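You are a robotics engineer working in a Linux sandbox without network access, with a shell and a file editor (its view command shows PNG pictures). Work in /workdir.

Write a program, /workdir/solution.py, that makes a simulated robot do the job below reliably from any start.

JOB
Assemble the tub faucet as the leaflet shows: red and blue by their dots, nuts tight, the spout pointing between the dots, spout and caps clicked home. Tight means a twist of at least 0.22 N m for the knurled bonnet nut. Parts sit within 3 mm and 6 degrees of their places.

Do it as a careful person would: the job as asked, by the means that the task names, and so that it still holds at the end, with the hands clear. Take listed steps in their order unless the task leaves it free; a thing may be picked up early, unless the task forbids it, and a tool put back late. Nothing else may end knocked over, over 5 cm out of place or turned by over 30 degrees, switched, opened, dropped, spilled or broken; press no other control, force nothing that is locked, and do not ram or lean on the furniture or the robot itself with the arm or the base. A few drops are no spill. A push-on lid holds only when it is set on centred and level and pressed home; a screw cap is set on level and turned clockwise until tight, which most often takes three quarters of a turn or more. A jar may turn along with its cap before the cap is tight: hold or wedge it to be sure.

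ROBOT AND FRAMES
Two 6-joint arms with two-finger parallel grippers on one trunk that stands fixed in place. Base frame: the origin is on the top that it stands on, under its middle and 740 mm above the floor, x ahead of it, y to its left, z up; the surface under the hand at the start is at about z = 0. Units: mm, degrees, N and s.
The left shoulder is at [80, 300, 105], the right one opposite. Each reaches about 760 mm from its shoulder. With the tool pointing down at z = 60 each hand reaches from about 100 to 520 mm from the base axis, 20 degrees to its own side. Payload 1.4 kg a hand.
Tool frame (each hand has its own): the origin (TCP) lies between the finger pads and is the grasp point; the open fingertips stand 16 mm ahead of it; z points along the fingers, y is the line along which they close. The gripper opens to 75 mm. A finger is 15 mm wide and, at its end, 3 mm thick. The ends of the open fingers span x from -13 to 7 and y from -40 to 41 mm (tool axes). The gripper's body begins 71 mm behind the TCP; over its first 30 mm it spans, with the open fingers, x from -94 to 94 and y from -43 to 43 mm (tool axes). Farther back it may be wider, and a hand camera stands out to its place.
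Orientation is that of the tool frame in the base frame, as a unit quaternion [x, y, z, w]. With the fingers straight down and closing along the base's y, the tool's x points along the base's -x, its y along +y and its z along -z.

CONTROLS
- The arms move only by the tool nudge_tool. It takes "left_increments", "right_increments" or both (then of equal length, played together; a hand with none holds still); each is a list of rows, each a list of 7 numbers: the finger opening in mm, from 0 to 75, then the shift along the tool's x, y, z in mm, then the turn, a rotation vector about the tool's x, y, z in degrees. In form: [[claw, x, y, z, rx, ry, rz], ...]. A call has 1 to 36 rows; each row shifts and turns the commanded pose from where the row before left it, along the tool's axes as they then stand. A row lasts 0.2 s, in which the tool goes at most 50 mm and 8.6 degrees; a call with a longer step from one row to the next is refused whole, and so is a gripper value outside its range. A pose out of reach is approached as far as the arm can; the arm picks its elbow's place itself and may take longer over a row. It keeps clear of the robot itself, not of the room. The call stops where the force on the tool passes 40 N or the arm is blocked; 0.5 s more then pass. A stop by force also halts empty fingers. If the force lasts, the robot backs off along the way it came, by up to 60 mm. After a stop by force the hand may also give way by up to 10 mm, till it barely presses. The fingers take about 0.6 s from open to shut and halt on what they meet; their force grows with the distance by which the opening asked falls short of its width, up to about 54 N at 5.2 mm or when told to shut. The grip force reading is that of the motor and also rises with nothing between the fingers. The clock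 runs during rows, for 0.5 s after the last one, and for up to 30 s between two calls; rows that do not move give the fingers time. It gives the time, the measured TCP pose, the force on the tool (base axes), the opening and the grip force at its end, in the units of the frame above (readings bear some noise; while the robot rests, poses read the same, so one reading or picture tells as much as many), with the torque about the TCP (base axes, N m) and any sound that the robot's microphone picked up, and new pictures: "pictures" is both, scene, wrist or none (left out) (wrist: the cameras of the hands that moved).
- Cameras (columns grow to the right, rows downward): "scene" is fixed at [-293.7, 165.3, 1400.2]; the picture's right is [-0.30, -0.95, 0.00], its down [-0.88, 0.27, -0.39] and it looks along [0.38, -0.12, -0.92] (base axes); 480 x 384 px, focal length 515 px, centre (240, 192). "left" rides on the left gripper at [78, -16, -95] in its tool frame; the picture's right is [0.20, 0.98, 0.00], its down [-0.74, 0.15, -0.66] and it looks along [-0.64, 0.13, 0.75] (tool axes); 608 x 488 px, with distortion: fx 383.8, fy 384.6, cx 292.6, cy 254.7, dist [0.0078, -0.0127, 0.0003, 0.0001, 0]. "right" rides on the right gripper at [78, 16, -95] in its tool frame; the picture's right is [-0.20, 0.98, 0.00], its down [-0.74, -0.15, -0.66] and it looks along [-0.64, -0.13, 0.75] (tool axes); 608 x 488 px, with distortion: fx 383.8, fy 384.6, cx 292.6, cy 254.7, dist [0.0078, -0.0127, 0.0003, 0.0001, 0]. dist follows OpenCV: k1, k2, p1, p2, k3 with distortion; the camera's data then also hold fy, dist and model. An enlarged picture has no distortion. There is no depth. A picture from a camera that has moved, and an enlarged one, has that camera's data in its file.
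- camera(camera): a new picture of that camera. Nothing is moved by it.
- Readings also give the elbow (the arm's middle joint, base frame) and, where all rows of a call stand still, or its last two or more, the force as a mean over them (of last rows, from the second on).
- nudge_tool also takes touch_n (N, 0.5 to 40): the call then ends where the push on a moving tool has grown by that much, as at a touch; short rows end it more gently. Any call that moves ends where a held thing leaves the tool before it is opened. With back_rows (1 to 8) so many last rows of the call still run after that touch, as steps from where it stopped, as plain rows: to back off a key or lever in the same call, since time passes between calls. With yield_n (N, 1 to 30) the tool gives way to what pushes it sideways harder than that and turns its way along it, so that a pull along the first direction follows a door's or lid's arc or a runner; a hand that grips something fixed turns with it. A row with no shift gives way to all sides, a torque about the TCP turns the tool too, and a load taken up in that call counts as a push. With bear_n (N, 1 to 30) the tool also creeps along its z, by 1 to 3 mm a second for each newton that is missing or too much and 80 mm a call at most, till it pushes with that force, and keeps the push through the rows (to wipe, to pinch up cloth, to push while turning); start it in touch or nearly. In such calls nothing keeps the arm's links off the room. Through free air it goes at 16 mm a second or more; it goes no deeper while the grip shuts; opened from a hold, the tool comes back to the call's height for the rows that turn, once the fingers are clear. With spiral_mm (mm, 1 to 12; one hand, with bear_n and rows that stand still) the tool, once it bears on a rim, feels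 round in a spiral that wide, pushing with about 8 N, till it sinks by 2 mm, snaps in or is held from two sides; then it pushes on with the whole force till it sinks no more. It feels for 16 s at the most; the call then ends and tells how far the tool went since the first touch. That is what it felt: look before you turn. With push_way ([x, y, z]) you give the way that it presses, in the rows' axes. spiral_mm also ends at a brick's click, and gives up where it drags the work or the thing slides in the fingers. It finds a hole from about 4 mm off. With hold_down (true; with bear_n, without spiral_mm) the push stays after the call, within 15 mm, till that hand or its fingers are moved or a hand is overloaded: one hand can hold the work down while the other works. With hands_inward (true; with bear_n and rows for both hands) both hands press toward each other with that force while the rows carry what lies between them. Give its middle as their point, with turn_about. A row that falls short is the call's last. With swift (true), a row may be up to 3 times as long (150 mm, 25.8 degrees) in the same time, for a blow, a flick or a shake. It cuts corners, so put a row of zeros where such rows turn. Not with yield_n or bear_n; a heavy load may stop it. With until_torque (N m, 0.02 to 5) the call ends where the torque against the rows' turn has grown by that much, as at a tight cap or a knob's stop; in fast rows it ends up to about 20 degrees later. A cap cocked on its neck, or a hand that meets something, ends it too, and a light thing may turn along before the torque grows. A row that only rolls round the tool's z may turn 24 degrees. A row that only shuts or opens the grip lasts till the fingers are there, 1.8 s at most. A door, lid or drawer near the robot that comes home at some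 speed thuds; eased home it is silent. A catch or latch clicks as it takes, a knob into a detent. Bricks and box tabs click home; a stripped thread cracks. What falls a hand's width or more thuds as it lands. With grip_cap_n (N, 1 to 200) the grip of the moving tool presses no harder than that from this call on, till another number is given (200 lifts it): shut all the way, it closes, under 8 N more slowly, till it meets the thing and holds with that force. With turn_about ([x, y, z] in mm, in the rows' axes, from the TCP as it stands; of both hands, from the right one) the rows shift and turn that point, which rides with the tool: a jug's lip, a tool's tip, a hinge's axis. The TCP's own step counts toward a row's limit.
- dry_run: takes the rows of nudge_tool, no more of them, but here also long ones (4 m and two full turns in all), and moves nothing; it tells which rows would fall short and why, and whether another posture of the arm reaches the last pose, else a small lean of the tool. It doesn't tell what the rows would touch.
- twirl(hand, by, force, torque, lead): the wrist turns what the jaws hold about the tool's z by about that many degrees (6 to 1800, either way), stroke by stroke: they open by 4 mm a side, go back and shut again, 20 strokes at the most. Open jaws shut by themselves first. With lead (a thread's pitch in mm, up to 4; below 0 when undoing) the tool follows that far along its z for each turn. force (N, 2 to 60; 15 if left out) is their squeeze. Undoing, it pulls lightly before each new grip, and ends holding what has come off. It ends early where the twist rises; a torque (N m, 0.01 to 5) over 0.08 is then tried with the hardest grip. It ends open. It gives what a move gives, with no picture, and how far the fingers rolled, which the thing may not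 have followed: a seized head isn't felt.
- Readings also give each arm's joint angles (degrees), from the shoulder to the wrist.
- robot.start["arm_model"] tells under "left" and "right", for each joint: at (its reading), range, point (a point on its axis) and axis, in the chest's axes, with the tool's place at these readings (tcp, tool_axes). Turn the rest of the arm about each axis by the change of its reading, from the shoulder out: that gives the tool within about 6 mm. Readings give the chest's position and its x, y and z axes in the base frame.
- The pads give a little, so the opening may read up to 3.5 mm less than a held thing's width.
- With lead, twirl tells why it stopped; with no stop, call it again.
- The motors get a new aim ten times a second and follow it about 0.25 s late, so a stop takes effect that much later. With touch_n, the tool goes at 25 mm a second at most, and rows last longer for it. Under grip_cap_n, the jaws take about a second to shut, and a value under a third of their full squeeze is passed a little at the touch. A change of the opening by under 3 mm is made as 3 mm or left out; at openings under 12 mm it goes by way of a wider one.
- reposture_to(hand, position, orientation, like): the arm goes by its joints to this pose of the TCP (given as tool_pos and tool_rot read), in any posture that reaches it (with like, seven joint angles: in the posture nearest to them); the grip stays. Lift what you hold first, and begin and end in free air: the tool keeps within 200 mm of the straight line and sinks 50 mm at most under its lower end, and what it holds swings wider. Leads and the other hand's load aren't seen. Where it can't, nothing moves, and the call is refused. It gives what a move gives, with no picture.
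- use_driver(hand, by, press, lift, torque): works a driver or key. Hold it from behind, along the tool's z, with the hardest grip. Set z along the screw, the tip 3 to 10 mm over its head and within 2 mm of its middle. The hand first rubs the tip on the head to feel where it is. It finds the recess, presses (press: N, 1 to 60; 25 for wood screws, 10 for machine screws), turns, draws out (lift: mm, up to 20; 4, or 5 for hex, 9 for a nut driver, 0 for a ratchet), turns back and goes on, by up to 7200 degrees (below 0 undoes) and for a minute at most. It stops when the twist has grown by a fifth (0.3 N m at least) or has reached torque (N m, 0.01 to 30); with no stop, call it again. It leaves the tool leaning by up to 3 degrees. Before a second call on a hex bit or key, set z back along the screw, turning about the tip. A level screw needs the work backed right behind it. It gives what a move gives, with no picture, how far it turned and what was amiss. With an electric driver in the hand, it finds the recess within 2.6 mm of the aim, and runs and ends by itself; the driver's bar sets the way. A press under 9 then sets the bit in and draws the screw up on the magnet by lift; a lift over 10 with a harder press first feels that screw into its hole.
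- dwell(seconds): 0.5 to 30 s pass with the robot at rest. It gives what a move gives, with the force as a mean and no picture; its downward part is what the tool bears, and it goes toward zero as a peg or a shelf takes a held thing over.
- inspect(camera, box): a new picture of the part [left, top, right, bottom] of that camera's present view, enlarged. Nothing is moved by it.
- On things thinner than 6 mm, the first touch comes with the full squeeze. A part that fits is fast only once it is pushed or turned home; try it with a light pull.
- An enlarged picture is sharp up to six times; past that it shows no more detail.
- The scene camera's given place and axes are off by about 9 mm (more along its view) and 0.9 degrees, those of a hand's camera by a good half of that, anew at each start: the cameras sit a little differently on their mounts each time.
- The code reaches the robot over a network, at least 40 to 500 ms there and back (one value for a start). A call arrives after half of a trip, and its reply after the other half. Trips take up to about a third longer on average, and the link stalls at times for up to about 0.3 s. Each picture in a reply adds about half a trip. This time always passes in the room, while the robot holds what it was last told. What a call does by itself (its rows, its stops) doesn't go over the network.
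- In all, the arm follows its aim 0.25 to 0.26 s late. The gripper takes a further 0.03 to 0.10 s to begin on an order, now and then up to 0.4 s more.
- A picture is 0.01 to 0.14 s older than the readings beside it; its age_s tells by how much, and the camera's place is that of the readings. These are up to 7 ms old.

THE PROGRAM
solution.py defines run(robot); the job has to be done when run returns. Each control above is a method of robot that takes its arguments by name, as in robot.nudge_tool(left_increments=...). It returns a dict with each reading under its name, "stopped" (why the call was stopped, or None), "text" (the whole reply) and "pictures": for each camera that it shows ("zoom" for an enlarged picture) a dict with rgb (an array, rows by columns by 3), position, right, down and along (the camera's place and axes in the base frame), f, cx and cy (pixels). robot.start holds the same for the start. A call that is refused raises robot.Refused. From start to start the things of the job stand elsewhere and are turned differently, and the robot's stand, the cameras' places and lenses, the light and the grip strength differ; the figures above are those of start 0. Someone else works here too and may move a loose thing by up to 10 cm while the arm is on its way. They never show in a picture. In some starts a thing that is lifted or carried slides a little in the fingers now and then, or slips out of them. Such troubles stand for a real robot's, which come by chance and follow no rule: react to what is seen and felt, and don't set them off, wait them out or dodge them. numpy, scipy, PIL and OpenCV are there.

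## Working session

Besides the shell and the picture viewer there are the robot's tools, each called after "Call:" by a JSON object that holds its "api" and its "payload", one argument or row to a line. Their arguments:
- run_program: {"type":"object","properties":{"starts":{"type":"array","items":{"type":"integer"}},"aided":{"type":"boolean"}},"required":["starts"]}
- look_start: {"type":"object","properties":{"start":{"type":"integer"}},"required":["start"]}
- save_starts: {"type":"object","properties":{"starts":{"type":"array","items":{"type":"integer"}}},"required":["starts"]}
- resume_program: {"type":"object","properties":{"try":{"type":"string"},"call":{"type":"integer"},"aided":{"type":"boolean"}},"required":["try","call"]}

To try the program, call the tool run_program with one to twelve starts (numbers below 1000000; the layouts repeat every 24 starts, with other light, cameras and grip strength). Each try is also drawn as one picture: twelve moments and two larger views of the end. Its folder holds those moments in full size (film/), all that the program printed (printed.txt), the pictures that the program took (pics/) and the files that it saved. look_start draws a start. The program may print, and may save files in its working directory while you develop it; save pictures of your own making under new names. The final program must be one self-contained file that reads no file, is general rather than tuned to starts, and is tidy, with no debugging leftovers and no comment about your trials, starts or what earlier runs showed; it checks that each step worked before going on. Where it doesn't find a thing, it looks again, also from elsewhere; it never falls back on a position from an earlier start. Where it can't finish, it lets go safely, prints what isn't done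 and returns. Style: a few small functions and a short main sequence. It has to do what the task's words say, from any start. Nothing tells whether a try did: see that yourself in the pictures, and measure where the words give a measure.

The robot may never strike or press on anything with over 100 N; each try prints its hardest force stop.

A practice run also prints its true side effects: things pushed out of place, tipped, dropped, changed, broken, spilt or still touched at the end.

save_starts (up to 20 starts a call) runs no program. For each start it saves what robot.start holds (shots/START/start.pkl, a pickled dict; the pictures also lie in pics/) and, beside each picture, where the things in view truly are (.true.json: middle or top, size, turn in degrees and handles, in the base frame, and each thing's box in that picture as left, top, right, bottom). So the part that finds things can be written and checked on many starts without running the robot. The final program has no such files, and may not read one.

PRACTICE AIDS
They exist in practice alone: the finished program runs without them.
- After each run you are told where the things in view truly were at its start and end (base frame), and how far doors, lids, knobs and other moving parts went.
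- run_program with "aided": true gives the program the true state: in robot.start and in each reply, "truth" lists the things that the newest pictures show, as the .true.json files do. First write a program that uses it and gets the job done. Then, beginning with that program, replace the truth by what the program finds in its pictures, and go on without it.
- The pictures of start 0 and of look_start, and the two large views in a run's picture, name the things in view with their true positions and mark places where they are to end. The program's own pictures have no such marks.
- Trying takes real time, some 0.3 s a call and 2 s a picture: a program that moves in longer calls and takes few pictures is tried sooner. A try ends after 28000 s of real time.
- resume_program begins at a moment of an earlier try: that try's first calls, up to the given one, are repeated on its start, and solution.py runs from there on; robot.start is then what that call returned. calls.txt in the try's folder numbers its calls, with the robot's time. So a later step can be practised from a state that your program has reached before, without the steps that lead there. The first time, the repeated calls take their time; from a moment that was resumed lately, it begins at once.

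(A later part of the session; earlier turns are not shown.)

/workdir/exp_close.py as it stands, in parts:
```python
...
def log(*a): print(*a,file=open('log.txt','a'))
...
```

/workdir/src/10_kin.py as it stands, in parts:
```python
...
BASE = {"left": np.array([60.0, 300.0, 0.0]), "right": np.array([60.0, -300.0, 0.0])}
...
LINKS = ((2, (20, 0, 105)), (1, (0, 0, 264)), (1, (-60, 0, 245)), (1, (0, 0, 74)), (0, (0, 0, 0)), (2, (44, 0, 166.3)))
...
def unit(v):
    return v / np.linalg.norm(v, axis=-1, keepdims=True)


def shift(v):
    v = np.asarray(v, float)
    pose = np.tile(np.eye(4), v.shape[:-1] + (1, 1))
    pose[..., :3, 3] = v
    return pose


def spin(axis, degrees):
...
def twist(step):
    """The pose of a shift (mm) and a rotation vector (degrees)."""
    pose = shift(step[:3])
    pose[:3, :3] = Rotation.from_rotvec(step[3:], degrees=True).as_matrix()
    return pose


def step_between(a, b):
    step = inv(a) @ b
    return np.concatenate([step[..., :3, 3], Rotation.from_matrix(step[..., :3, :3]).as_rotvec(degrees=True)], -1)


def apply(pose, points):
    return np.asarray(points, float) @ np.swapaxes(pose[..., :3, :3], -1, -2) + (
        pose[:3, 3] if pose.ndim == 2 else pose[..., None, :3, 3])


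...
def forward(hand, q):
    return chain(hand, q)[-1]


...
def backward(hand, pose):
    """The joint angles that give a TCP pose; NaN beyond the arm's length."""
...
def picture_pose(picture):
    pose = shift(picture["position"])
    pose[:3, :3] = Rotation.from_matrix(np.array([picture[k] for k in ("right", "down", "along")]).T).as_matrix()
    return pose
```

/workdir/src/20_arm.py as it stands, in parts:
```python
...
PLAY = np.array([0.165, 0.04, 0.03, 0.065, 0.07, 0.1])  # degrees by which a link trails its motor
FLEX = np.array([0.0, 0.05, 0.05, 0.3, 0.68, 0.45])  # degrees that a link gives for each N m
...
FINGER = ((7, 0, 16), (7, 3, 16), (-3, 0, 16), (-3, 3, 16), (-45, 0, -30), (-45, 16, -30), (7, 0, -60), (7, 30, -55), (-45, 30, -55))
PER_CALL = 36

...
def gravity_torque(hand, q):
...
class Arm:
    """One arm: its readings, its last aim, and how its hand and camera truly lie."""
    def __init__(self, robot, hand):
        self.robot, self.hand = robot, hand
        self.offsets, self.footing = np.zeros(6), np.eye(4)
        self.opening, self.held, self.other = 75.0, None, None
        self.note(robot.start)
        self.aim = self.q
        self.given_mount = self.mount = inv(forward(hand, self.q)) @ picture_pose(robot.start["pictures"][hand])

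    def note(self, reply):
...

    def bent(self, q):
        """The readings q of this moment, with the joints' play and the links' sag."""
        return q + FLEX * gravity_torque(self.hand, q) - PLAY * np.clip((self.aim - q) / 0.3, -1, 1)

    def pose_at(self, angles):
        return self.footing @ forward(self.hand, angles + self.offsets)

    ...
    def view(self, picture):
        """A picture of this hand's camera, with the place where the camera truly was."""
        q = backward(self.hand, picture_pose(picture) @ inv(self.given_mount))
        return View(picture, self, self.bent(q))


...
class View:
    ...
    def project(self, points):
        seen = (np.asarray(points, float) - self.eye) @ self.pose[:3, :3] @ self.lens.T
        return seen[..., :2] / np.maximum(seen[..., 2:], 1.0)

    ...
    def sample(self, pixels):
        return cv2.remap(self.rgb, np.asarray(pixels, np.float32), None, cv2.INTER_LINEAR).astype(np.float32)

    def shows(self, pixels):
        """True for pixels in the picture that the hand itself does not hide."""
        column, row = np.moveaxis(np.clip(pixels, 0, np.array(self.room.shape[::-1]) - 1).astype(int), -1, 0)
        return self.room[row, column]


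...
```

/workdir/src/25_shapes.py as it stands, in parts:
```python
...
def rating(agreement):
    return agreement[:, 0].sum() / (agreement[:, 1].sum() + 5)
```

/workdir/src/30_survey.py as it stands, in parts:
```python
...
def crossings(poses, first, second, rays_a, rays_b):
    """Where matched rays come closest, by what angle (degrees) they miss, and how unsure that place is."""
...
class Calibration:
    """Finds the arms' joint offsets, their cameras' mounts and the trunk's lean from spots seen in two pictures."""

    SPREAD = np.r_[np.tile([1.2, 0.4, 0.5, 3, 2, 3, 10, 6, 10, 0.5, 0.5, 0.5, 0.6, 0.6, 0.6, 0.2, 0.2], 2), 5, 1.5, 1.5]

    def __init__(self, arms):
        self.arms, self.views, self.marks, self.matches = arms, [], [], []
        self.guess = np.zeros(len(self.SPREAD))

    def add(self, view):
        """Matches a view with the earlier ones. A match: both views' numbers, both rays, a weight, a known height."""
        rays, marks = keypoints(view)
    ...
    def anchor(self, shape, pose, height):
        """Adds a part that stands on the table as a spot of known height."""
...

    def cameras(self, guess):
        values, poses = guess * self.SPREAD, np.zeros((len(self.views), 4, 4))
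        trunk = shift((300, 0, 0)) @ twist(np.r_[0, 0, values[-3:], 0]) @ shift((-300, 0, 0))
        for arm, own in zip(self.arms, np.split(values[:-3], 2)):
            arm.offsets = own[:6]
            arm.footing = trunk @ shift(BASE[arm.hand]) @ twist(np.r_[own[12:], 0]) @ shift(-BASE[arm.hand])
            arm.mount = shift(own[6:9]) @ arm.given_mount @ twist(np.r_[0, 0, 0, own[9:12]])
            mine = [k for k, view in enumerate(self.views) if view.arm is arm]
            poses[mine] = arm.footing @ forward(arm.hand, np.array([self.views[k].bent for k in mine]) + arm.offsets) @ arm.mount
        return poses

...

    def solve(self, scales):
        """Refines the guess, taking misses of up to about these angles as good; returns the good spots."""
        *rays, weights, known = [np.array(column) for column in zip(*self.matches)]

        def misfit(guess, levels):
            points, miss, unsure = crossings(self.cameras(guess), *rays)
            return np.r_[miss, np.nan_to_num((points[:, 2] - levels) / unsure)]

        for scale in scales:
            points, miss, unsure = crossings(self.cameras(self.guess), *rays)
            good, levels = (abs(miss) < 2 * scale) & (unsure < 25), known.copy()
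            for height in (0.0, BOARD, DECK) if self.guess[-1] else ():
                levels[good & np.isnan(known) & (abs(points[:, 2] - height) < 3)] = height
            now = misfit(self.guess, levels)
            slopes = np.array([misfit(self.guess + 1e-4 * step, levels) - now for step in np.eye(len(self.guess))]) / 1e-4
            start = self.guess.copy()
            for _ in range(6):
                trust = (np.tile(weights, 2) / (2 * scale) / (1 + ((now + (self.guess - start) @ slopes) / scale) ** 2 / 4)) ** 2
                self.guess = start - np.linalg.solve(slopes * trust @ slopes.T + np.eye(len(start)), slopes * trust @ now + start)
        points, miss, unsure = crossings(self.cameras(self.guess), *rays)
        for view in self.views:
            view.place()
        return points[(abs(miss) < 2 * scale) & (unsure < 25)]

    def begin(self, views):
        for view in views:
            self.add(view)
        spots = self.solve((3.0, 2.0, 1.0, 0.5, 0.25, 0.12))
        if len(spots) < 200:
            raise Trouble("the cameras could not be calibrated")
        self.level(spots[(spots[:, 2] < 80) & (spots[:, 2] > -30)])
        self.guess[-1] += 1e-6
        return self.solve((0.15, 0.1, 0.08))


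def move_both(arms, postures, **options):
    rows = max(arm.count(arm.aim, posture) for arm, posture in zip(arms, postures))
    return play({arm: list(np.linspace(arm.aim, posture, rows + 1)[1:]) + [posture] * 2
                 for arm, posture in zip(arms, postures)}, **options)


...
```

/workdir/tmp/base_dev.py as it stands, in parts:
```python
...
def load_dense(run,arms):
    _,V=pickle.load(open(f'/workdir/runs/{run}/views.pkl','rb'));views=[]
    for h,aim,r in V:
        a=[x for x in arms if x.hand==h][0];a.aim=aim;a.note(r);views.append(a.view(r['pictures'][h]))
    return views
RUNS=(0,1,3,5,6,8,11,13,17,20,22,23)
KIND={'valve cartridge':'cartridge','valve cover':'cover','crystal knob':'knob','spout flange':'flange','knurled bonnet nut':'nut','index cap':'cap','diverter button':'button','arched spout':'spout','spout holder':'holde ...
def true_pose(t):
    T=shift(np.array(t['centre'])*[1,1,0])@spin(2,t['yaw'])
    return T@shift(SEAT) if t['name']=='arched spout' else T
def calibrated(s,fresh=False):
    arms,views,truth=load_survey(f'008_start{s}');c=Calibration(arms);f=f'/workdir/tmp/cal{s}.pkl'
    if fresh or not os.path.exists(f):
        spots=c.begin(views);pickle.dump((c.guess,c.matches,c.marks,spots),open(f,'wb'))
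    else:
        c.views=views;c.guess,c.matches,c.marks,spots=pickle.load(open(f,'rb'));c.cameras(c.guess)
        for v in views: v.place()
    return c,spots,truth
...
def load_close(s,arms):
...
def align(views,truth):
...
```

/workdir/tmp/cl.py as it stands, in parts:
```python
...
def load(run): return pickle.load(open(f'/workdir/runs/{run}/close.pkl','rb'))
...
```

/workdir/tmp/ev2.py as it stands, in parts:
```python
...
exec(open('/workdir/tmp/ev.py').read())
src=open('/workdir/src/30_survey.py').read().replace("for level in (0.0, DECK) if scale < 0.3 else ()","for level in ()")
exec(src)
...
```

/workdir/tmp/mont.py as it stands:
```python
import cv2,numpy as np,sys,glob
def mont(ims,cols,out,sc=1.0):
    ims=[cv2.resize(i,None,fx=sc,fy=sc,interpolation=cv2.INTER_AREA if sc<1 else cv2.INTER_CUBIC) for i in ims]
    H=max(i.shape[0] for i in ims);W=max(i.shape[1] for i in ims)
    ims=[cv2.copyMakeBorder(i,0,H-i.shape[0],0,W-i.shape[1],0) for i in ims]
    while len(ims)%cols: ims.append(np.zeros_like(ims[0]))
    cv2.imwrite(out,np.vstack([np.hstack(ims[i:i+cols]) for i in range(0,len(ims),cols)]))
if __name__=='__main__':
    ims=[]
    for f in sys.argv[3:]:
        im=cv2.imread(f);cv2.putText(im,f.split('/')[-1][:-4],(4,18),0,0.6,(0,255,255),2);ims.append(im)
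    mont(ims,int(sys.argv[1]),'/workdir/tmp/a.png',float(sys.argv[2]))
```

```bash
cd /workdir && cat > tmp/gather.py <<'E'
exec(open('/workdir/tmp/base_dev.py').read())
H={'cartridge':25,'nut':22,'cover':40,'knob':18,'cap':8,'flange':10,'button':9}
for s in map(int,sys.argv[1:]):
    c,spots,truth=calibrated(s)
    for it in range(2):
        T,out,e=align(c.views,truth)
        n0=len(c.matches)
        for t_,p,r,n in out:
            if r>.25: c.anchor(SHAPES[KIND[t_['name']]],p,H[KIND[t_['name']]])
        c.solve((.5,.3,.15,.1,.08));del c.matches[n0:]
    extra=(load_close(s,c.arms) if s in(0,22) else [])+(load_dense(f'007_start{s}',c.arms) if s in(0,3,22) else [])
    for v in extra: c.add(v)
    obs=[]
    for j,(t_,_,_,_) in enumerate(out):
        k=KIND[t_['name']]
        if k=='knob': continue
        for i,v in enumerate(c.views):
            p,a=fit(SHAPES[k],T@true_pose(t_),[v],(5,5,0,0,0,0),(7,5,3,2,1.5,1,1),v.pose)
            if rating(a)>.42: obs.append((i,j,unit(apply(inv(v.pose)@p,(0,0,H[k])))))
    P=np.array([apply(true_pose(o[0]),(0,0,H[KIND[o[0]['name']]])) for o in out])
    V=[(v.arm.hand,v.q,v.sign) for v in c.views]
    pickle.dump(dict(V=V,P=P,obs=obs,matches=c.matches,mount={a.hand:a.given_mount for a in c.arms},q0={a.hand:Arm(a.robot,a.hand).q for a in c.arms},guess=c.guess*c.SPREAD,T=T),open(f'/workdir/tmp/obs{s}.pkl','wb'))
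    print(s,len(V),len(obs),len(c.matches))
E
cat >> tmp/base_dev.py <<'E'
_view=Arm.view
def _v(self,picture):
    v=_view(self,picture);v.q=backward(self.hand,picture_pose(picture)@inv(self.given_mount));v.sign=self.aim-v.q;return v
Arm.view=_v
E
(python3 tmp/gather.py 0 1 3 5 6 > tmp/o1 & python3 tmp/gather.py 11 13 17 20 22 23 > tmp/o2; wait); cat tmp/o1 tmp/o2
cat > tmp/em.py <<'E'
exec(open('/workdir/tmp/base_dev.py').read())
sig=dict(off=[1.2,.8,.8,3,2,3]*2,mount=[10,6,10,.5,.5,.5]*2,bt=[15,8,8]*2,br=[1,1]*2,flex=[1e-6,.15,.15,.5,.5,.5],play=[.1]*6,scale=[1]*12,harm=[.5]*24,link=[1,1,1,.3,.3,.3]*10,lens=[.5,.3,.3]*2)
def solve(s,terms,verbose=True,sg={}):
    D=pickle.load(open(f'/workdir/tmp/obs{s}.pkl','rb'));hands=np.array([v[0] for v in D['V']]);Q=np.array([v[1] for v in D['V']]);S=np.clip(np.array([v[2] for v in D['V']])/.3,-1,1)
    G=np.array([gravity_torque(h,q) for h,q in zip(hands,Q)])
    oi,oj,oray=[np.array(x) for x in zip(*D['obs'])];*M,w,_=[np.array(x) for x in zip(*D['matches'])]
    sg={**sig,**sg};names=['off','mount','bt']+terms;Sg=np.concatenate([sg[n] for n in names]+[np.tile([.35,.35,.3],len(D['P']))]);cut=np.cumsum([len(sg[n]) for n in names])
    def cams(x):
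        d={n:np.zeros(len(v)) for n,v in sig.items()};d.update(zip(names+['P'],np.split(x*Sg,cut)));C=np.zeros((len(Q),4,4))
        for k,h in enumerate(BASE):
            I=hands==h;g=lambda n:np.split(d[n],2)[k];q=Q[I];r=np.radians(q);hm=g('harm')
            q=q+g('off')+(FLEX+d['flex'])*G[I]-(PLAY+d['play'])*S[I]+g('scale')*(r-r.mean(0))+hm[:6]*(np.sin(r)-np.sin(r).mean(0))+hm[6:]*(np.cos(r)-np.cos(r).mean(0))
            T=shift(BASE[h])@twist(np.r_[g('bt'),g('br'),0]);L=np.r_[np.zeros(6),g('link')].reshape(6,6)
            for j,(ax,l) in enumerate(LINKS): T=T@(twist(L[j]) if 'link' in terms else np.eye(4))@spin(ax,q[:,j])@shift(l)
            C[I]=T@shift(g('mount')[:3])@D['mount'][h]@twist(np.r_[0,0,0,g('mount')[3:]])
        return C,d
    lev=np.full(len(w),np.nan)
    def res(x):
        C,d=cams(x);p,miss,un=crossings(C,*M);P=D['P']+d['P'].reshape(-1,3)
        r=unit(np.einsum('nji,nj->ni',C[oi,:3,:3],P[oj]-C[oi,:3,3]))
        return np.r_[np.degrees(r-oray)[:,:2].ravel(),miss,np.nan_to_num((p[:,2]-lev)/un)]
    W=np.r_[np.ones(2*len(oi)),w*.5,w*.5];x=np.zeros(len(Sg));x[:12]=np.r_[D['guess'][:6],D['guess'][17:23]]*np.tile([0,1,1,1,1,1],2)/Sg[:12]
    for sc in(3,2,1,.5,.3,.15,.12,.12,.12):
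        if sc<.2:
            p,miss,un=crossings(cams(x)[0],*M);lev[:]=np.nan;lev[(abs(p[:,2]-46)<2.5)&(un<20)&(abs(miss)<.3)]=46
        r=res(x);J=np.array([res(x+1e-4*e)-r for e in np.eye(len(x))])/1e-4;x0=x.copy()
        for _ in range(5):
            t=(W/sc/(1+((r+(x-x0)@J)/sc)**2/4))**2;Hs=J*t@J.T+np.eye(len(x));x=x0-np.linalg.solve(Hs,J*t@r+x0)
    r=res(x);C,d=cams(x);n=2*len(oi);m=abs(r[n:n+len(w)]);cost=(W**2*2*(r/sc/2)**2/(1+(r/sc/2)**2))[:n+len(w)].sum()+.5*(x**2).sum()+.5*np.linalg.slogdet(Hs)[1]
    if verbose: print(s,terms,'anchor med',np.median(abs(r[:n])).round(3),'sift med',np.median(m[m<.5]).round(3),'cost',round(cost))
    sd=dict(zip(names,np.split(np.sqrt(np.diag(inv(Hs)))*Sg,cut)));return d,sd,D
if __name__=='__main__':
    for s in map(int,sys.argv[1:]):
        d,sd,D=solve(s,['br'])
        for k,h in enumerate(BASE):
            g=lambda n:np.split(d[n],2)[k];q=D['q0'][h];e=forward(h,q+g('off')+FLEX*gravity_torque(h,q))[:3,3]-forward(h,q)[:3,3]
            print('  ',h[0],'off',g('off'),'bt',g('bt'),'tcp err',e+g('bt'),'br',g('br'),'mt',g('mount')[:3])
    print(sd)
E
(python3 tmp/em.py 0 1 3 5 6 > tmp/o1 & python3 tmp/em.py 11 13 17 20 22 23 > tmp/o2; wait); cat tmp/o1 tmp/o2
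```

```text
0 74 135 42326
1 22 40 4110
3 54 135 37519
5 22 35 2367
6 22 45 2704
11 22 35 4160
13 22 49 1722
17 22 34 3815
20 22 29 3643
22 73 167 42920
23 22 34 2758
0 ['br'] anchor med 0.063 sift med 0.065 cost 4282
   l off [ 0.31  0.43  0.06  1.79  0.73 -0.35] bt [11.7  -0.   -2.98] tcp err [ 3.13 -0.44 -7.52] br [-0.03 -1.38] mt [-12.82  -2.64   9.88]
   r off [-0.44  0.22  0.31 -2.24 -1.62 -1.52] bt [-4.71 -0.01  0.84] tcp err [ 2.7   0.93 -6.68] br [ 0.13 -1.  ] mt [-10.69  -0.65  13.43]
1 ['br'] anchor med 0.029 sift med 0.045 cost 524
   l off [-0.6   0.75  0.64  0.67 -1.68  3.63] bt [ 8.69 -3.23  1.61] tcp err [ 2.42  1.06 -7.75] br [-0.39 -1.37] mt [-1.89 -4.6   3.14]
   r off [-0.06  0.35  0.76 -2.33 -0.95  0.53] bt [-3.42 -2.81  0.72] tcp err [ 2.47  0.01 -9.36] br [ 0.03 -1.48] mt [-0.62 -3.67 -1.57]
3 ['br'] anchor med 0.046 sift med 0.061 cost 3131
   l off [0.31 0.31 0.53 1.59 1.16 2.72] bt [10.73 -0.26 -0.48] tcp err [ 1.2   2.25 -5.98] br [-0.08 -1.19] mt [10.42  2.18 -5.6 ]
   r off [-0.37  0.24 -0.03 -2.61 -1.03 -3.86] bt [-9.64  1.29  2.31] tcp err [ 0.7  -0.87 -4.53] br [-0.14 -0.8 ] mt [-7.73 -0.99  0.38]
5 ['br'] anchor med 0.043 sift med 0.071 cost 422
   l off [ 0.62  0.24  0.72  2.8   1.95 -1.1 ] bt [15.81 -0.9  -2.81] tcp err [ 0.33 -3.68 -7.27] br [-0.88 -1.02] mt [ 6.59  0.52 -5.71]
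   r off [ 0.44 -0.26 -0.02  1.89  0.97  1.88] bt [10.21 -0.87 -2.82] tcp err [ 1.48  0.16 -3.24] br [-0.07 -1.12] mt [-0.99  0.37  8.41]
6 ['br'] anchor med 0.041 sift med 0.041 cost 471
   l off [-0.23 -0.12 -0.29  0.41 -0.58  0.07] bt [ 2.41 -1.05 -2.28] tcp err [ 0.84 -0.63 -3.91] br [-0.08 -0.79] mt [  7.83  -5.99 -10.33]
   r off [ 0.18  0.1   1.18 -3.22  0.82 -0.3 ] bt [-6.24  2.06  4.35] tcp err [ 1.71  0.58 -6.68] br [ 0.4  -0.78] mt [ 7.04 -7.86 -9.28]
{'off': array([0.07, 0.19, 0.25, 0.16, 0.04, 0.49, 0.13, 0.4 , 0.42, 0.28, 0.06, 0.5 ]), 'mount': array([0.64, 1.25, 0.48, 0.09, 0.32, 0.37, 1.06, 1.54, 0.96, 0.14, 0.33, 0.37]), 'bt': array([0.47, 0.45, 1.25, 1.03, 1.12, 1.68]), 'br': array([0.12, 0.21, 0.25, 0.34])}
11 ['br'] anchor med 0.056 sift med 0.059 cost 465
   l off [-0.81 -0.04 -0.19 -3.6  -2.49 -0.58] bt [-13.54  -1.54   3.11] tcp err [ 1.52 -2.81 -2.31] br [-0.56 -0.19] mt [-0.5   4.68  2.54]
   r off [-0.7   0.26  1.22 -1.7  -1.92  2.46] bt [ 0.27 -3.16  5.18] tcp err [ 2.01  0.14 -5.35] br [ 0.25 -0.87] mt [ 4.7  -0.7  -8.93]
13 ['br'] anchor med 0.04 sift med 0.053 cost 346
   l off [-0.33 -0.08  0.99 -4.26 -1.01 -1.01] bt [-11.16  -1.77  -0.24] tcp err [  1.7   -1.76 -10.07] br [-0.54 -1.45] mt [-4.51  3.39  9.91]
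   r off [-0.06  0.37 -0.34  2.38 -0.22  1.02] bt [ 9.86 -0.2  -2.32] tcp err [ 0.54  0.74 -4.44] br [ 0.12 -0.94] mt [ 3.36 -0.17 -6.83]
17 ['br'] anchor med 0.043 sift med 0.052 cost 492
   l off [ 0.75  0.3  -0.68  2.56  0.58 -3.03] bt [ 7.46 -1.17 -2.83] tcp err [-0.6  -0.42 -1.46] br [-0.1  -0.93] mt [-6.5  -3.79  2.  ]
   r off [ 0.05  0.29 -0.42  3.56  0.3   0.38] bt [15.1  -0.43 -3.09] tcp err [ 1.07 -0.97 -3.53] br [ 0.08 -0.71] mt [ 1.49  3.99 -1.27]
20 ['br'] anchor med 0.055 sift med 0.044 cost 496
   l off [ 0.8  -0.08 -0.82  2.06  1.69 -1.56] bt [ 4.73  1.5  -1.21] tcp err [-1.45  0.12  0.55] br [ 0.08 -0.16] mt [ 1.42 -7.72 -5.42]
   r off [ 0.53  0.22  0.47 -2.58  2.47  0.09] bt [-6.49  5.31  0.71] tcp err [-5.94 -3.68 -5.34] br [ 0.68 -1.08] mt [-1.84  7.05 -9.44]
22 ['br'] anchor med 0.049 sift med 0.062 cost 4965
   l off [-0.15 -0.43 -0.12  3.93 -1.11  1.86] bt [17.49 -2.75 -4.58] tcp err [ 0.62  1.29 -1.7 ] br [ 0.18 -0.61] mt [ 0.5  -1.88  3.96]
   r off [0.41 0.1  0.36 3.44 0.9  2.21] bt [17.36 -1.54 -2.53] tcp err [ 0.89 -0.41 -4.43] br [ 0.37 -1.02] mt [3.71 6.1  2.79]
23 ['br'] anchor med 0.044 sift med 0.039 cost 365
   l off [ 0.4   0.32 -0.28  1.99  1.26 -0.26] bt [ 9.94  1.01 -1.18] tcp err [ 6.46 -7.06 -3.12] br [ 0.12 -0.87] mt [-5.3   8.49  7.  ]
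   r off [-0.13  0.01 -0.11 -1.67 -0.19 -1.89] bt [-5.86  1.73  0.86] tcp err [ 0.72  0.08 -3.74] br [ 0.23 -0.6 ] mt [ 3.28 -2.15  3.57]
{'off': array([0.07, 0.18, 0.26, 0.17, 0.03, 0.49, 0.12, 0.34, 0.33, 0.22, 0.07, 0.5 ]), 'mount': array([0.55, 1.11, 0.47, 0.08, 0.32, 0.37, 0.9 , 1.37, 0.76, 0.13, 0.32, 0.37]), 'bt': array([0.46, 0.49, 1.38, 0.9 , 1.12, 1.53]), 'br': array([0.14, 0.21, 0.23, 0.32])}
```

```bash
cd /workdir && cat > tmp/em2.py <<'E'
__name__='x'
exec(open('/workdir/tmp/em.py').read())
s=int(sys.argv[1])
D=pickle.load(open(f'/workdir/tmp/obs{s}.pkl','rb'));D['matches']=D['matches'][::4];pickle.dump(D,open(f'/workdir/tmp/obs{s}x.pkl','wb'))
for terms in([],['br'],['flex','play'],['br','flex','play'],['flex','play','scale'],['br','flex','play','scale'],['br','flex','play','harm'],['br','flex','play','link']):
    d,sd,D=solve(f'{s}x',terms)
    for t in terms:
        if t not in('link','harm'): print('     ',t,d[t],'+-',sd[t] if terms==['br','flex','play'] else '')
E
(python3 tmp/em2.py 0 > tmp/o1 & python3 tmp/em2.py 22 > tmp/o2; wait); cat tmp/o1 tmp/o2
```

```text
0x [] anchor med 0.068 sift med 0.067 cost 1240
0x ['br'] anchor med 0.057 sift med 0.065 cost 1220
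      br [-0.   -1.31  0.03 -0.89] +- 
0x ['flex', 'play'] anchor med 0.071 sift med 0.063 cost 1254
      flex [ 0.   -0.01 -0.03 -0.07 -0.28  0.3 ] +- 
      play [-0.02 -0.04 -0.03 -0.01  0.   -0.  ] +- 
0x ['br', 'flex', 'play'] anchor med 0.055 sift med 0.063 cost 1232
      br [ 0.12 -1.25 -0.05 -0.82] +- [0.05 0.07 0.06 0.08]
      flex [ 0.   -0.01 -0.04 -0.09 -0.28  0.36] +- [0.   0.01 0.01 0.03 0.06 0.44]
      play [-0.02 -0.03 -0.03 -0.01 -0.   -0.02] +- [0.01 0.01 0.01 0.01 0.01 0.01]
0x ['flex', 'play', 'scale'] anchor med 0.069 sift med 0.059 cost 1265
      flex [ 0.   -0.14  0.05 -0.05  0.31  0.08] +- 
      play [-0.02 -0.03 -0.02 -0.01 -0.   -0.02] +- 
      scale [ 0.09  1.3   0.17  0.23  0.6  -0.03 -0.12  1.02 -0.04 -0.03  0.22 -0.03] +- 
0x ['br', 'flex', 'play', 'scale'] anchor med 0.06 sift med 0.059 cost 1244
      br [ 0.08 -1.32  0.02 -0.95] +- 
      flex [ 0.   -0.14  0.04 -0.04  0.52  0.27] +- 
      play [-0.02 -0.02 -0.02 -0.01  0.   -0.02] +- 
      scale [ 0.05  1.2   0.17  0.18  0.68 -0.01 -0.1   1.15  0.07  0.1   0.43 -0.03] +- 
0x ['br', 'flex', 'play', 'harm'] anchor med 0.057 sift med 0.058 cost 1241
      br [ 0.03 -1.34 -0.03 -0.82] +- 
      flex [ 0.   -0.04 -0.03 -0.04 -0.02  0.19] +- 
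      play [-0.03 -0.04 -0.04 -0.01 -0.   -0.01] +- 
0x ['br', 'flex', 'play', 'link'] anchor med 0.05 sift med 0.056 cost 1221
      br [-0.09 -1.26  0.09 -0.93] +- 
      flex [ 0.   -0.   -0.03 -0.05 -0.02  0.03] +- 
      play [-0.03 -0.03 -0.02 -0.01 -0.01 -0.01] +- 
22x [] anchor med 0.045 sift med 0.063 cost 1407
22x ['br'] anchor med 0.041 sift med 0.061 cost 1396
      br [ 0.14 -0.58  0.3  -0.93] +- 
22x ['flex', 'play'] anchor med 0.045 sift med 0.056 cost 1399
      flex [ 0.    0.01  0.01 -0.02 -0.06 -0.3 ] +- 
      play [ 0.    0.03  0.01 -0.04 -0.04 -0.05] +- 
22x ['br', 'flex', 'play'] anchor med 0.043 sift med 0.055 cost 1389
      br [ 0.24 -0.46  0.21 -0.85] +- [0.07 0.08 0.07 0.09]
      flex [ 0.   -0.    0.02 -0.07 -0.1  -0.09] +- [0.   0.   0.01 0.03 0.07 0.44]
      play [ 0.    0.03  0.   -0.04 -0.04 -0.04] +- [0.01 0.01 0.   0.   0.01 0.01]
22x ['flex', 'play', 'scale'] anchor med 0.044 sift med 0.054 cost 1408
      flex [ 0.   -0.17  0.16 -0.01  0.08 -0.16] +- 
      play [-0.    0.03  0.   -0.05 -0.05 -0.04] +- 
      scale [ 0.02  1.32  0.08  0.05  0.01  0.02 -0.    1.57 -0.07  0.13  0.11  0.02] +- 
22x ['br', 'flex', 'play', 'scale'] anchor med 0.039 sift med 0.053 cost 1403
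      br [ 0.23 -0.42  0.24 -0.77] +- 
      flex [ 0.   -0.17  0.15 -0.1   0.17 -0.06] +- 
      play [-0.    0.03  0.   -0.04 -0.04 -0.03] +- 
      scale [ 0.05  1.31  0.06 -0.01  0.16  0.01 -0.03  1.47 -0.1  -0.03  0.14  0.  ] +- 
22x ['br', 'flex', 'play', 'harm'] anchor med 0.039 sift med 0.05 cost 1393
      br [ 0.2  -0.44  0.19 -0.79] +- 
      flex [ 0.   -0.03  0.04 -0.04 -0.33 -0.  ] +- 
      play [-0.    0.02  0.   -0.04 -0.05 -0.03] +- 
22x ['br', 'flex', 'play', 'link'] anchor med 0.038 sift med 0.049 cost 1391
      br [ 0.05 -0.62  0.47 -0.92] +- 
      flex [ 0.    0.    0.04 -0.03  0.08 -0.13] +- 
      play [-0.    0.02  0.01 -0.04 -0.05 -0.05] +- 
```

```bash
cd /workdir && cat > tmp/em3.py <<'E'
__name__='x'
exec(open('/workdir/tmp/em.py').read())
if not os.path.exists('/workdir/tmp/em3.pkl'):
    R=[]
    for s in('0x',1,3,5,6,11,13,17,20,'22x',23):
        d,sd,D=solve(s,['br'],False)
        for k,h in enumerate(BASE): R.append((s,h,{n:np.split(d[n],2)[k] for n in('off','bt','br','mount')}))
    pickle.dump(R,open('/workdir/tmp/em3.pkl','wb'))
R=pickle.load(open('/workdir/tmp/em3.pkl','rb'))
def kabsch(A,B):
    a,b=A.mean(0),B.mean(0);T=np.eye(4);T[:3,:3]=Rotation.align_vectors(B-b,A-a)[0].as_matrix();T[:3,3]=b-T[:3,:3]@a;return T
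def test(x0,x1,y0,y1,z0,z1,yaw=0,pitch=0,fl=1,show=False):
    E=[]
    for s,h,d in R:
        m=1 if h=='right' else -1
        P=np.array(list(itertools.product(np.linspace(x0,x1,3),m*np.linspace(y0,y1,3),np.linspace(z0,z1,2))));T=shift(P)@spin(2,yaw*m)@spin(1,180-pitch);Q=backward(h,T);Q=Q[~np.isnan(Q).any(1)];P=forward(h,Q)[:,:3,3]
        F=shift(BASE[h])@twist(np.r_[d['bt'],d['br'],0])@shift(-BASE[h])
        A=(F@forward(h,Q+d['off']+FLEX*gravity_torque(h,Q)))[:,:3,3];K=kabsch(A,P);c=P.mean(0)
        E.append(step_between(shift(c),K@shift(c))*[1,m,1,m,1,m])
    E=np.array(E)
    if show: print('mean',E.mean(0),'sd',E.std(0),'good',E[[0,1,4,5,18,19]].T)
    return E
w=np.array([1,1,1,5,5,5.])
x0=np.array([250,450,-450,-150,40,160,0,0.]);test(*x0,show=True)
f=least_squares(lambda x:np.r_[(test(*x)*w).ravel(),(x-x0)/[100,100,100,100,60,60,30,15]],x0,diff_step=1e-3,x_scale=50,max_nfev=12,loss='soft_l1');print(f.x);test(*f.x,show=True)
print(np.array([d['off'] for _,_,d in R]).std(0),np.array([d['off'] for _,_,d in R]).mean(0),np.array([d['mount'] for _,_,d in R]).std(0))
E
python3 tmp/em3.py
```

```text
mean [ 0.53 -0.1   0.08 -0.19 -0.02  0.04] sd [0.87 0.99 1.13 0.26 0.28 0.17] good [[-0.9   0.07  0.69  1.66 -0.75  0.1 ]
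 [-0.66 -0.82  0.25  0.51  0.82  0.99]
 [ 0.21  0.53  0.02 -0.3  -0.82 -0.66]
 [-0.07 -0.17 -0.2   0.07  0.22 -0.2 ]
 [ 0.23 -0.01  0.02 -0.19  0.3   0.07]
 [ 0.05 -0.13 -0.12 -0.    0.23 -0.09]]
[ 253.76  503.76 -438.86 -114.24   47.1   196.26   -4.33    1.3 ]
mean [ 0.49  0.04  0.15 -0.15 -0.03  0.01] sd [0.89 0.92 0.97 0.24 0.28 0.17] good [[-0.91  0.2   0.68  2.01 -0.67 -0.22]
 [-0.36 -0.92  0.63  0.22  1.23  1.51]
 [ 0.42  0.27  0.17 -0.47 -0.33 -0.24]
 [-0.01 -0.08 -0.11  0.13  0.17 -0.19]
 [ 0.19 -0.01 -0.02 -0.17  0.25  0.02]
 [ 0.01 -0.11 -0.17  0.03  0.16 -0.18]]
[0.46 0.25 0.57 2.59 1.33 1.85] [ 0.04  0.14  0.19  0.22 -0.    0.06] [5.91 4.45 6.94 0.33 0.21 0.2 ]
```

```bash
cd /workdir
python3 - <<'E'
s=open('src/30_survey.py').read()
a=s.index("    def cameras(self");b=s.index("    def solve(self")
s=s[:a]+'''    def cameras(self, guess):
        poses = np.zeros((len(self.views), 4, 4))
        for arm, values in zip(self.arms, np.split(guess, 2) * self.SPREAD):
            arm.adjust(values)
            mine = [k for k, view in enumerate(self.views) if view.arm is arm]
            poses[mine] = arm.pose_at(np.array([self.views[k].bent for k in mine])) @ arm.mount
        return poses

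'''+s[b:]
s=s.replace('''Finds the arms' joint offsets, their cameras' mounts and the trunk's lean from''','''Finds the arms' joint offsets, footings and camera mounts from''')
s=s.replace("np.r_[np.tile([1.2, 0.4, 0.5, 3, 2, 3, 10, 6, 10, 0.5, 0.5, 0.5, 0.6, 0.6, 0.6, 0.2, 0.2], 2), 5, 1.5, 1.5]","np.array([0.35, 0.6, 2.7, 1.5, 2.0, 6, 5, 7, 0.35, 0.3, 0.3, 0.7, 0.7, 0.7, 0.17, 0.17, 0.13])")
s=s.replace("np.zeros(len(self.SPREAD))","np.zeros(2 * len(self.SPREAD))")
s=s.replace("if self.guess[-1] else ()","if scale < 0.2 else ()")
a=s.index("        spots = self.solve((3.0");b=s.index("def move_both")
s=s[:a]+'''        return self.solve((3.0, 2.0, 1.0, 0.5, 0.25, 0.15, 0.1, 0.08))


'''+s[b:]
open('src/30_survey.py','w').write(s)
s=open('src/20_arm.py').read()
s=s.replace('''    def bent(self, q):''','''    def adjust(self, values):
        """Takes offsets of five joints, of the camera's mount and of the footing.

        The readings are set up to be right on the whole, which gives most of the footing."""
        self.offsets = np.r_[0, values[:5]]
        self.mount = shift(values[5:8]) @ self.given_mount @ twist(np.r_[0, 0, 0, values[8:11]])
        q = backward(self.hand, shift(MIDDLE[self.hand] + WORKSPACE) @ spin(1, 180))
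        true = forward(self.hand, q + self.offsets + FLEX * gravity_torque(self.hand, q))[:, :3, 3]
        turn = Rotation.align_vectors(WORKSPACE, true - true.mean(0))[0].as_rotvec(degrees=True)
        self.footing = shift(MIDDLE[self.hand]) @ twist(values[11:] + np.r_[0, 0, 0, turn]) @ shift(-true.mean(0))

    def bent(self, q):''')
s=s.replace("PER_CALL = 36",'''MIDDLE = {"left": np.array([370.0, 285, 110]), "right": np.array([370.0, -285, 110])}
WORKSPACE = np.array(list(itertools.product((-95.0, 95), (-130, 130), (-65, 65))))
PER_CALL = 36''')
s=s.replace("        self.offsets, self.footing = np.zeros(6), np.eye(4)\n","")
s=s.replace('''        self.given_mount = self.mount = inv(forward(hand, self.q)) @ picture_pose(robot.start["pictures"][hand])
''','''        self.given_mount = inv(forward(hand, self.q)) @ picture_pose(robot.start["pictures"][hand])
        self.adjust(np.zeros(17))
''')
open('src/20_arm.py','w').write(s)
E
cat > tmp/t.py <<'E'
exec(open('/workdir/tmp/base_dev.py').read())
H={'cartridge':25,'nut':22,'cover':40,'knob':18,'cap':8,'flange':10,'button':9}
for s in map(int,sys.argv[1:]):
    c,spots,truth=calibrated(s,True)
    for it in range(2):
        out=[]
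        for t in truth:
            k=KIND.get(t['name'])
            if k in H and not t['tilt']:
                p,a=fit(SHAPES[k],true_pose(t),c.views,(5,5,5,0,0,0));out.append((t,p,rating(a),p[:3,3]-true_pose(t)[:3,3]))
        e=np.array([o[3] for o in out])
        print(s,'mean',e.mean(0),'rms',np.sqrt((e**2).mean(0)),'max',abs(e).max(0),'prior',(c.guess**2).sum().round())
        if s in(0,22):
            E=[]
            for v in load_close(s,c.arms):
                o=[o for o in out if o[0]['name']==v.name]
                if not o: continue
                o=min(o,key=lambda o:norm(v.project(o[1][:3,3])-[300,150]));p,a=fit(SHAPES[KIND[v.name]],true_pose(o[0]),[v],[5,5,0,0,0,0],frame=v.pose);E.append(norm(p[:3,3]-true_pose(o[0])[:3,3]))
            print('   close',np.array(E).round(1))
        if it: break
        for t_,p,r,n in out:
            if r>.2: c.anchor(SHAPES[KIND[t_['name']]],p,H[KIND[t_['name']]])
        c.solve((.3,.15,.1,.08))
E
(python3 tmp/t.py 0 1 3 5 6 8 > tmp/o1 & python3 tmp/t.py 11 13 17 20 22 23 > tmp/o2; wait); cat tmp/o1 tmp/o2
```

```text
Traceback (most recent call last):
  File "/workdir/tmp/t.py", line 4, in <module>
    c,spots,truth=calibrated(s,True)
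                  ~~~~~~~~~~^^^^^^^^
  File "<string>", line 30, in calibrated
  File "<string>", line 12, in load_survey
  File "/workdir/src/20_arm.py", line 36, in __init__
    self.adjust(np.zeros(17))
    ~~~~~~~~~~~^^^^^^^^^^^^^^
  File "/workdir/src/20_arm.py", line 59, in adjust
    turn = Rotation.align_vectors(WORKSPACE, true - true.mean(0))[0].as_rotvec(degrees=True)
           ~~~~~~~~~~~~~~~~~~~~~~^^^^^^^^^^^^^^^^^^^^^^^^^^^^^^^^
  File "scipy/spatial/transform/_rotation.pyx", line 3649, in scipy.spatial.transform._rotation.Rotation.align_vectors
numpy.linalg.LinAlgError: SVD did not converge
Traceback (most recent call last):
  File "/workdir/tmp/t.py", line 4, in <module>
    c,spots,truth=calibrated(s,True)
                  ~~~~~~~~~~^^^^^^^^
  File "<string>", line 30, in calibrated
  File "<string>", line 12, in load_survey
  File "/workdir/src/20_arm.py", line 36, in __init__
    self.adjust(np.zeros(17))
    ~~~~~~~~~~~^^^^^^^^^^^^^^
  File "/workdir/src/20_arm.py", line 59, in adjust
    turn = Rotation.align_vectors(WORKSPACE, true - true.mean(0))[0].as_rotvec(degrees=True)
           ~~~~~~~~~~~~~~~~~~~~~~^^^^^^^^^^^^^^^^^^^^^^^^^^^^^^^^
  File "scipy/spatial/transform/_rotation.pyx", line 3649, in scipy.spatial.transform._rotation.Rotation.align_vectors
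numpy.linalg.LinAlgError: SVD did not converge
```

```bash
cd /workdir && python3 - <<'E'
s=open('src/20_arm.py').read()
s=s.replace('[370.0, 285, 110]','[340.0, 285, 100]').replace('[370.0, -285, 110]','[340.0, -285, 100]').replace("(-95.0, 95), (-130, 130), (-65, 65)","(-80.0, 80), (-120, 120), (-50, 50)")
open('src/20_arm.py','w').write(s)
E
(python3 tmp/t.py 0 1 3 5 6 8 > tmp/o1 & python3 tmp/t.py 11 13 17 20 22 23 > tmp/o2; wait); cat tmp/o1 tmp/o2
```

```text
0 mean [ 0.3  -0.74  0.76] rms [0.77 1.   1.21] max [1.49 2.33 2.68] prior 38.0
   close [3.2 1.8 2.  1.3 4.  3.1 0.8 2.3 0.8 2.9 2.2 0.8]
0 mean [ 0.36 -0.75  0.67] rms [0.77 0.99 1.15] max [1.55 2.23 2.44] prior 37.0
   close [3.2 2.1 2.1 1.3 4.1 3.2 0.8 2.4 1.2 3.3 2.2 0.8]
1 mean [ 0.5  -1.    0.01] rms [0.66 1.08 0.72] max [1.11 1.62 1.49] prior 24.0
1 mean [ 0.49 -1.01  0.09] rms [0.62 1.07 0.56] max [1.12 1.56 1.13] prior 25.0
3 mean [ 1.76 -0.07 -0.13] rms [1.87 0.57 1.3 ] max [2.75 1.35 2.95] prior 21.0
3 mean [ 1.65 -0.13  0.16] rms [1.77 0.57 1.12] max [2.74 1.35 2.68] prior 21.0
5 mean [-0.76  2.32 -0.58] rms [1.42 2.43 1.89] max [2.69 3.57 4.05] prior 20.0
5 mean [-0.55  1.63  0.12] rms [1.21 1.77 0.97] max [2.99 3.   1.66] prior 26.0
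6 mean [ 0.97  0.56 -0.23] rms [1.17 0.87 1.14] max [2.32 2.36 2.94] prior 21.0
6 mean [ 1.15  0.23 -0.11] rms [1.35 0.74 1.14] max [2.84 2.24 3.14] prior 24.0
8 mean [1.18 0.2  0.36] rms [1.29 0.64 0.7 ] max [1.95 1.35 1.55] prior 14.0
8 mean [ 1.33  0.3  -0.15] rms [1.46 0.54 0.42] max [2.24 0.89 0.66] prior 16.0
11 mean [ 1.63 -1.64 -1.52] rms [1.91 2.61 2.33] max [3.33 5.59 5.86] prior 29.0
11 mean [ 1.38 -1.53 -1.09] rms [1.66 2.41 1.72] max [2.89 5.08 3.73] prior 27.0
13 mean [ 1.06  0.5  -0.54] rms [1.3  1.06 1.44] max [2.25 2.62 3.3 ] prior 15.0
13 mean [1.05 0.57 0.09] rms [1.36 1.06 1.3 ] max [2.47 2.58 3.3 ] prior 18.0
17 mean [-0.12  1.26  0.35] rms [1.06 1.36 1.42] max [1.54 2.27 2.43] prior 31.0
17 mean [-0.16  1.23  0.25] rms [0.93 1.33 1.19] max [1.35 2.23 1.88] prior 27.0
20 mean [ 1.87 -1.44  0.3 ] rms [2.1  1.78 1.5 ] max [3.11 2.97 3.66] prior 34.0
20 mean [ 1.95 -1.62  0.45] rms [2.16 1.93 1.55] max [3.2  2.96 4.04] prior 35.0
22 mean [-0.72 -0.52  1.21] rms [1.05 0.73 1.77] max [2.22 1.19 4.08] prior 33.0
   close [2.4 0.7 5.1 2.4 2.1 3.3 4.4 3.5 3.7 0.  2.3]
22 mean [-0.6  -0.2   0.85] rms [1.14 0.61 1.66] max [2.81 1.01 4.29] prior 33.0
   close [2.1 2.3 5.  2.2 2.3 3.7 3.7 3.3 3.  0.  1.7]
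23 mean [ 0.05 -0.24  0.19] rms [0.67 0.49 0.88] max [1.4  0.99 1.64] prior 17.0
23 mean [ 0.1  -0.08  0.18] rms [0.61 0.4  0.78] max [1.24 0.81 1.78] prior 16.0
```

```bash
cd /workdir && cat > src/35_find.py <<'E'
# ---------------------------------------------------------------- finding the things

CELL = 2.0
TABLE = np.stack(np.meshgrid(np.arange(0, 830, CELL), np.arange(-650, 650, CELL), indexing="ij"), -1)
HUES = ("green", "red", "blue", "warm", "grey", "dark")


def tints(rgb):
    """Redness, blueness and brightness, as logarithms."""
    logs = np.log(np.asarray(rgb, np.float32) + 6)
    return logs - logs[..., 1:2] * np.float32([1, 0, 1])


def table_tint(views):
    """The commonest colour at the table's height."""
    spots = np.insert(TABLE[50:300:8, 50:600:8], 2, 0.0, -1)
    seen = np.vstack([tints(view.sample(pixels)[view.shows(pixels)]) for view in views for pixels in [view.project(spots)]])
    tint = np.median(seen, 0)
    for reach in (0.3, 0.15, 0.08):
        tint = np.median(seen[norm((seen - tint)[:, ::2], axis=1) < reach], 0)
    return tint


def hues(view):
    """For each pixel, the number of its hue, counted from 1; 0 where the hand is."""
    red, bright, blue = np.moveaxis(tints(cv2.GaussianBlur(view.rgb, (0, 0), 0.7)) - view.arm.tint, -1, 0)
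    tests = [~view.room, (red > 0.75) & (blue > -0.25), (blue > 0.55) & (red < 0.15), (blue < -0.22) | (red - blue > 0.22),
             (red + blue > 0.16) & (bright < -0.45), red + blue > 0.16]
    return np.select(tests, [0, 2, 3, 4, 6, 5], 1).astype(np.uint8)


def hue_shares(views, height):
    """For each cell of a level plane, the share of the views that see each hue there."""
    votes = np.zeros((len(HUES) + 1,) + TABLE.shape[:2], np.float32)
    for view in views:
        cells = np.array([[0, CELL, TABLE[0, 0, 0]], [CELL, 0, TABLE[0, 0, 1]], [0, 0, height], [0, 0, 1]])
        warp = view.lens @ (inv(view.pose) @ cells)[:3]
        seen = cv2.warpPerspective(view.hues, warp, TABLE.shape[1::-1], flags=cv2.INTER_NEAREST | cv2.WARP_INVERSE_MAP)
        depth = warp[2, 0] * np.arange(TABLE.shape[1]) + warp[2, 1] * np.arange(TABLE.shape[0])[:, None] + warp[2, 2]
        weight = (depth > 50) * (300 / np.maximum(depth, 200)) ** 2
        for hue in range(1, len(votes)):
            votes[hue] += weight * (seen == hue)
    return dict(zip(HUES, votes[1:] / (votes.sum(0) + 0.05)))
E
cat > tmp/t.py <<'E'
exec(open('/workdir/tmp/base_dev.py').read())
PAL=np.array([[0,0,0],[60,110,60],[0,0,255],[255,80,0],[0,170,255],[255,255,255],[160,0,160]],np.uint8)
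ims=[];im2=[]
for s in RUNS:
    c,spots,truth=calibrated(s)
    for a in c.arms: a.tint=table_tint([v for v in c.views if v.arm is a])
    print(s,[a.tint for a in c.arms])
    for v in c.views: v.hues=hues(v)
    t=time.time();S=hue_shares(c.views,20);t=time.time()-t
    ims.append(np.tensordot(np.array([S[h] for h in HUES]),PAL[1:].astype(float),(0,0)).astype(np.uint8)[::-1,::-1])
    if s in(0,5,13,20): im2+=[x for v in c.views[4:6] for x in(v.rgb[...,::-1],PAL[v.hues])]
print(t)
mont(ims,3,'/workdir/tmp/a.png',.95);mont(im2,4,'/workdir/tmp/b.png',.7)
E
python3 tmp/t.py
```

```text
0 [array([-0.13,  4.87, -0.22], dtype=float32), array([-0.14,  4.73, -0.2 ], dtype=float32)]
1 [array([-0.13,  4.89,  0.07], dtype=float32), array([-0.15,  4.84, -0.17], dtype=float32)]
3 [array([-0.08,  4.9 , -0.23], dtype=float32), array([-0.1 ,  4.9 , -0.23], dtype=float32)]
5 [array([-0.14,  4.89, -0.16], dtype=float32), array([-0.12,  4.88, -0.19], dtype=float32)]
6 [array([-0.12,  4.76, -0.2 ], dtype=float32), array([-0.08,  4.75, -0.22], dtype=float32)]
8 [array([-0.11,  4.78, -0.19], dtype=float32), array([-0.11,  4.86, -0.19], dtype=float32)]
11 [array([-0.07,  4.64, -0.3 ], dtype=float32), array([-0.05,  4.8 , -0.31], dtype=float32)]
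13 [array([-0.08,  4.94, -0.26], dtype=float32), array([-0.1 ,  5.02, -0.26], dtype=float32)]
17 [array([-0.1 ,  4.84, -0.23], dtype=float32), array([-0.13,  4.88, -0.23], dtype=float32)]
20 [array([-0.14,  4.81, -0.24], dtype=float32), array([-0.13,  4.76, -0.23], dtype=float32)]
22 [array([-0.12,  4.88, -0.22], dtype=float32), array([-0.12,  4.91, -0.23], dtype=float32)]
23 [array([-0.12,  4.99, -0.19], dtype=float32), array([-0.13,  4.93, -0.13], dtype=float32)]
0.20024538040161133
```

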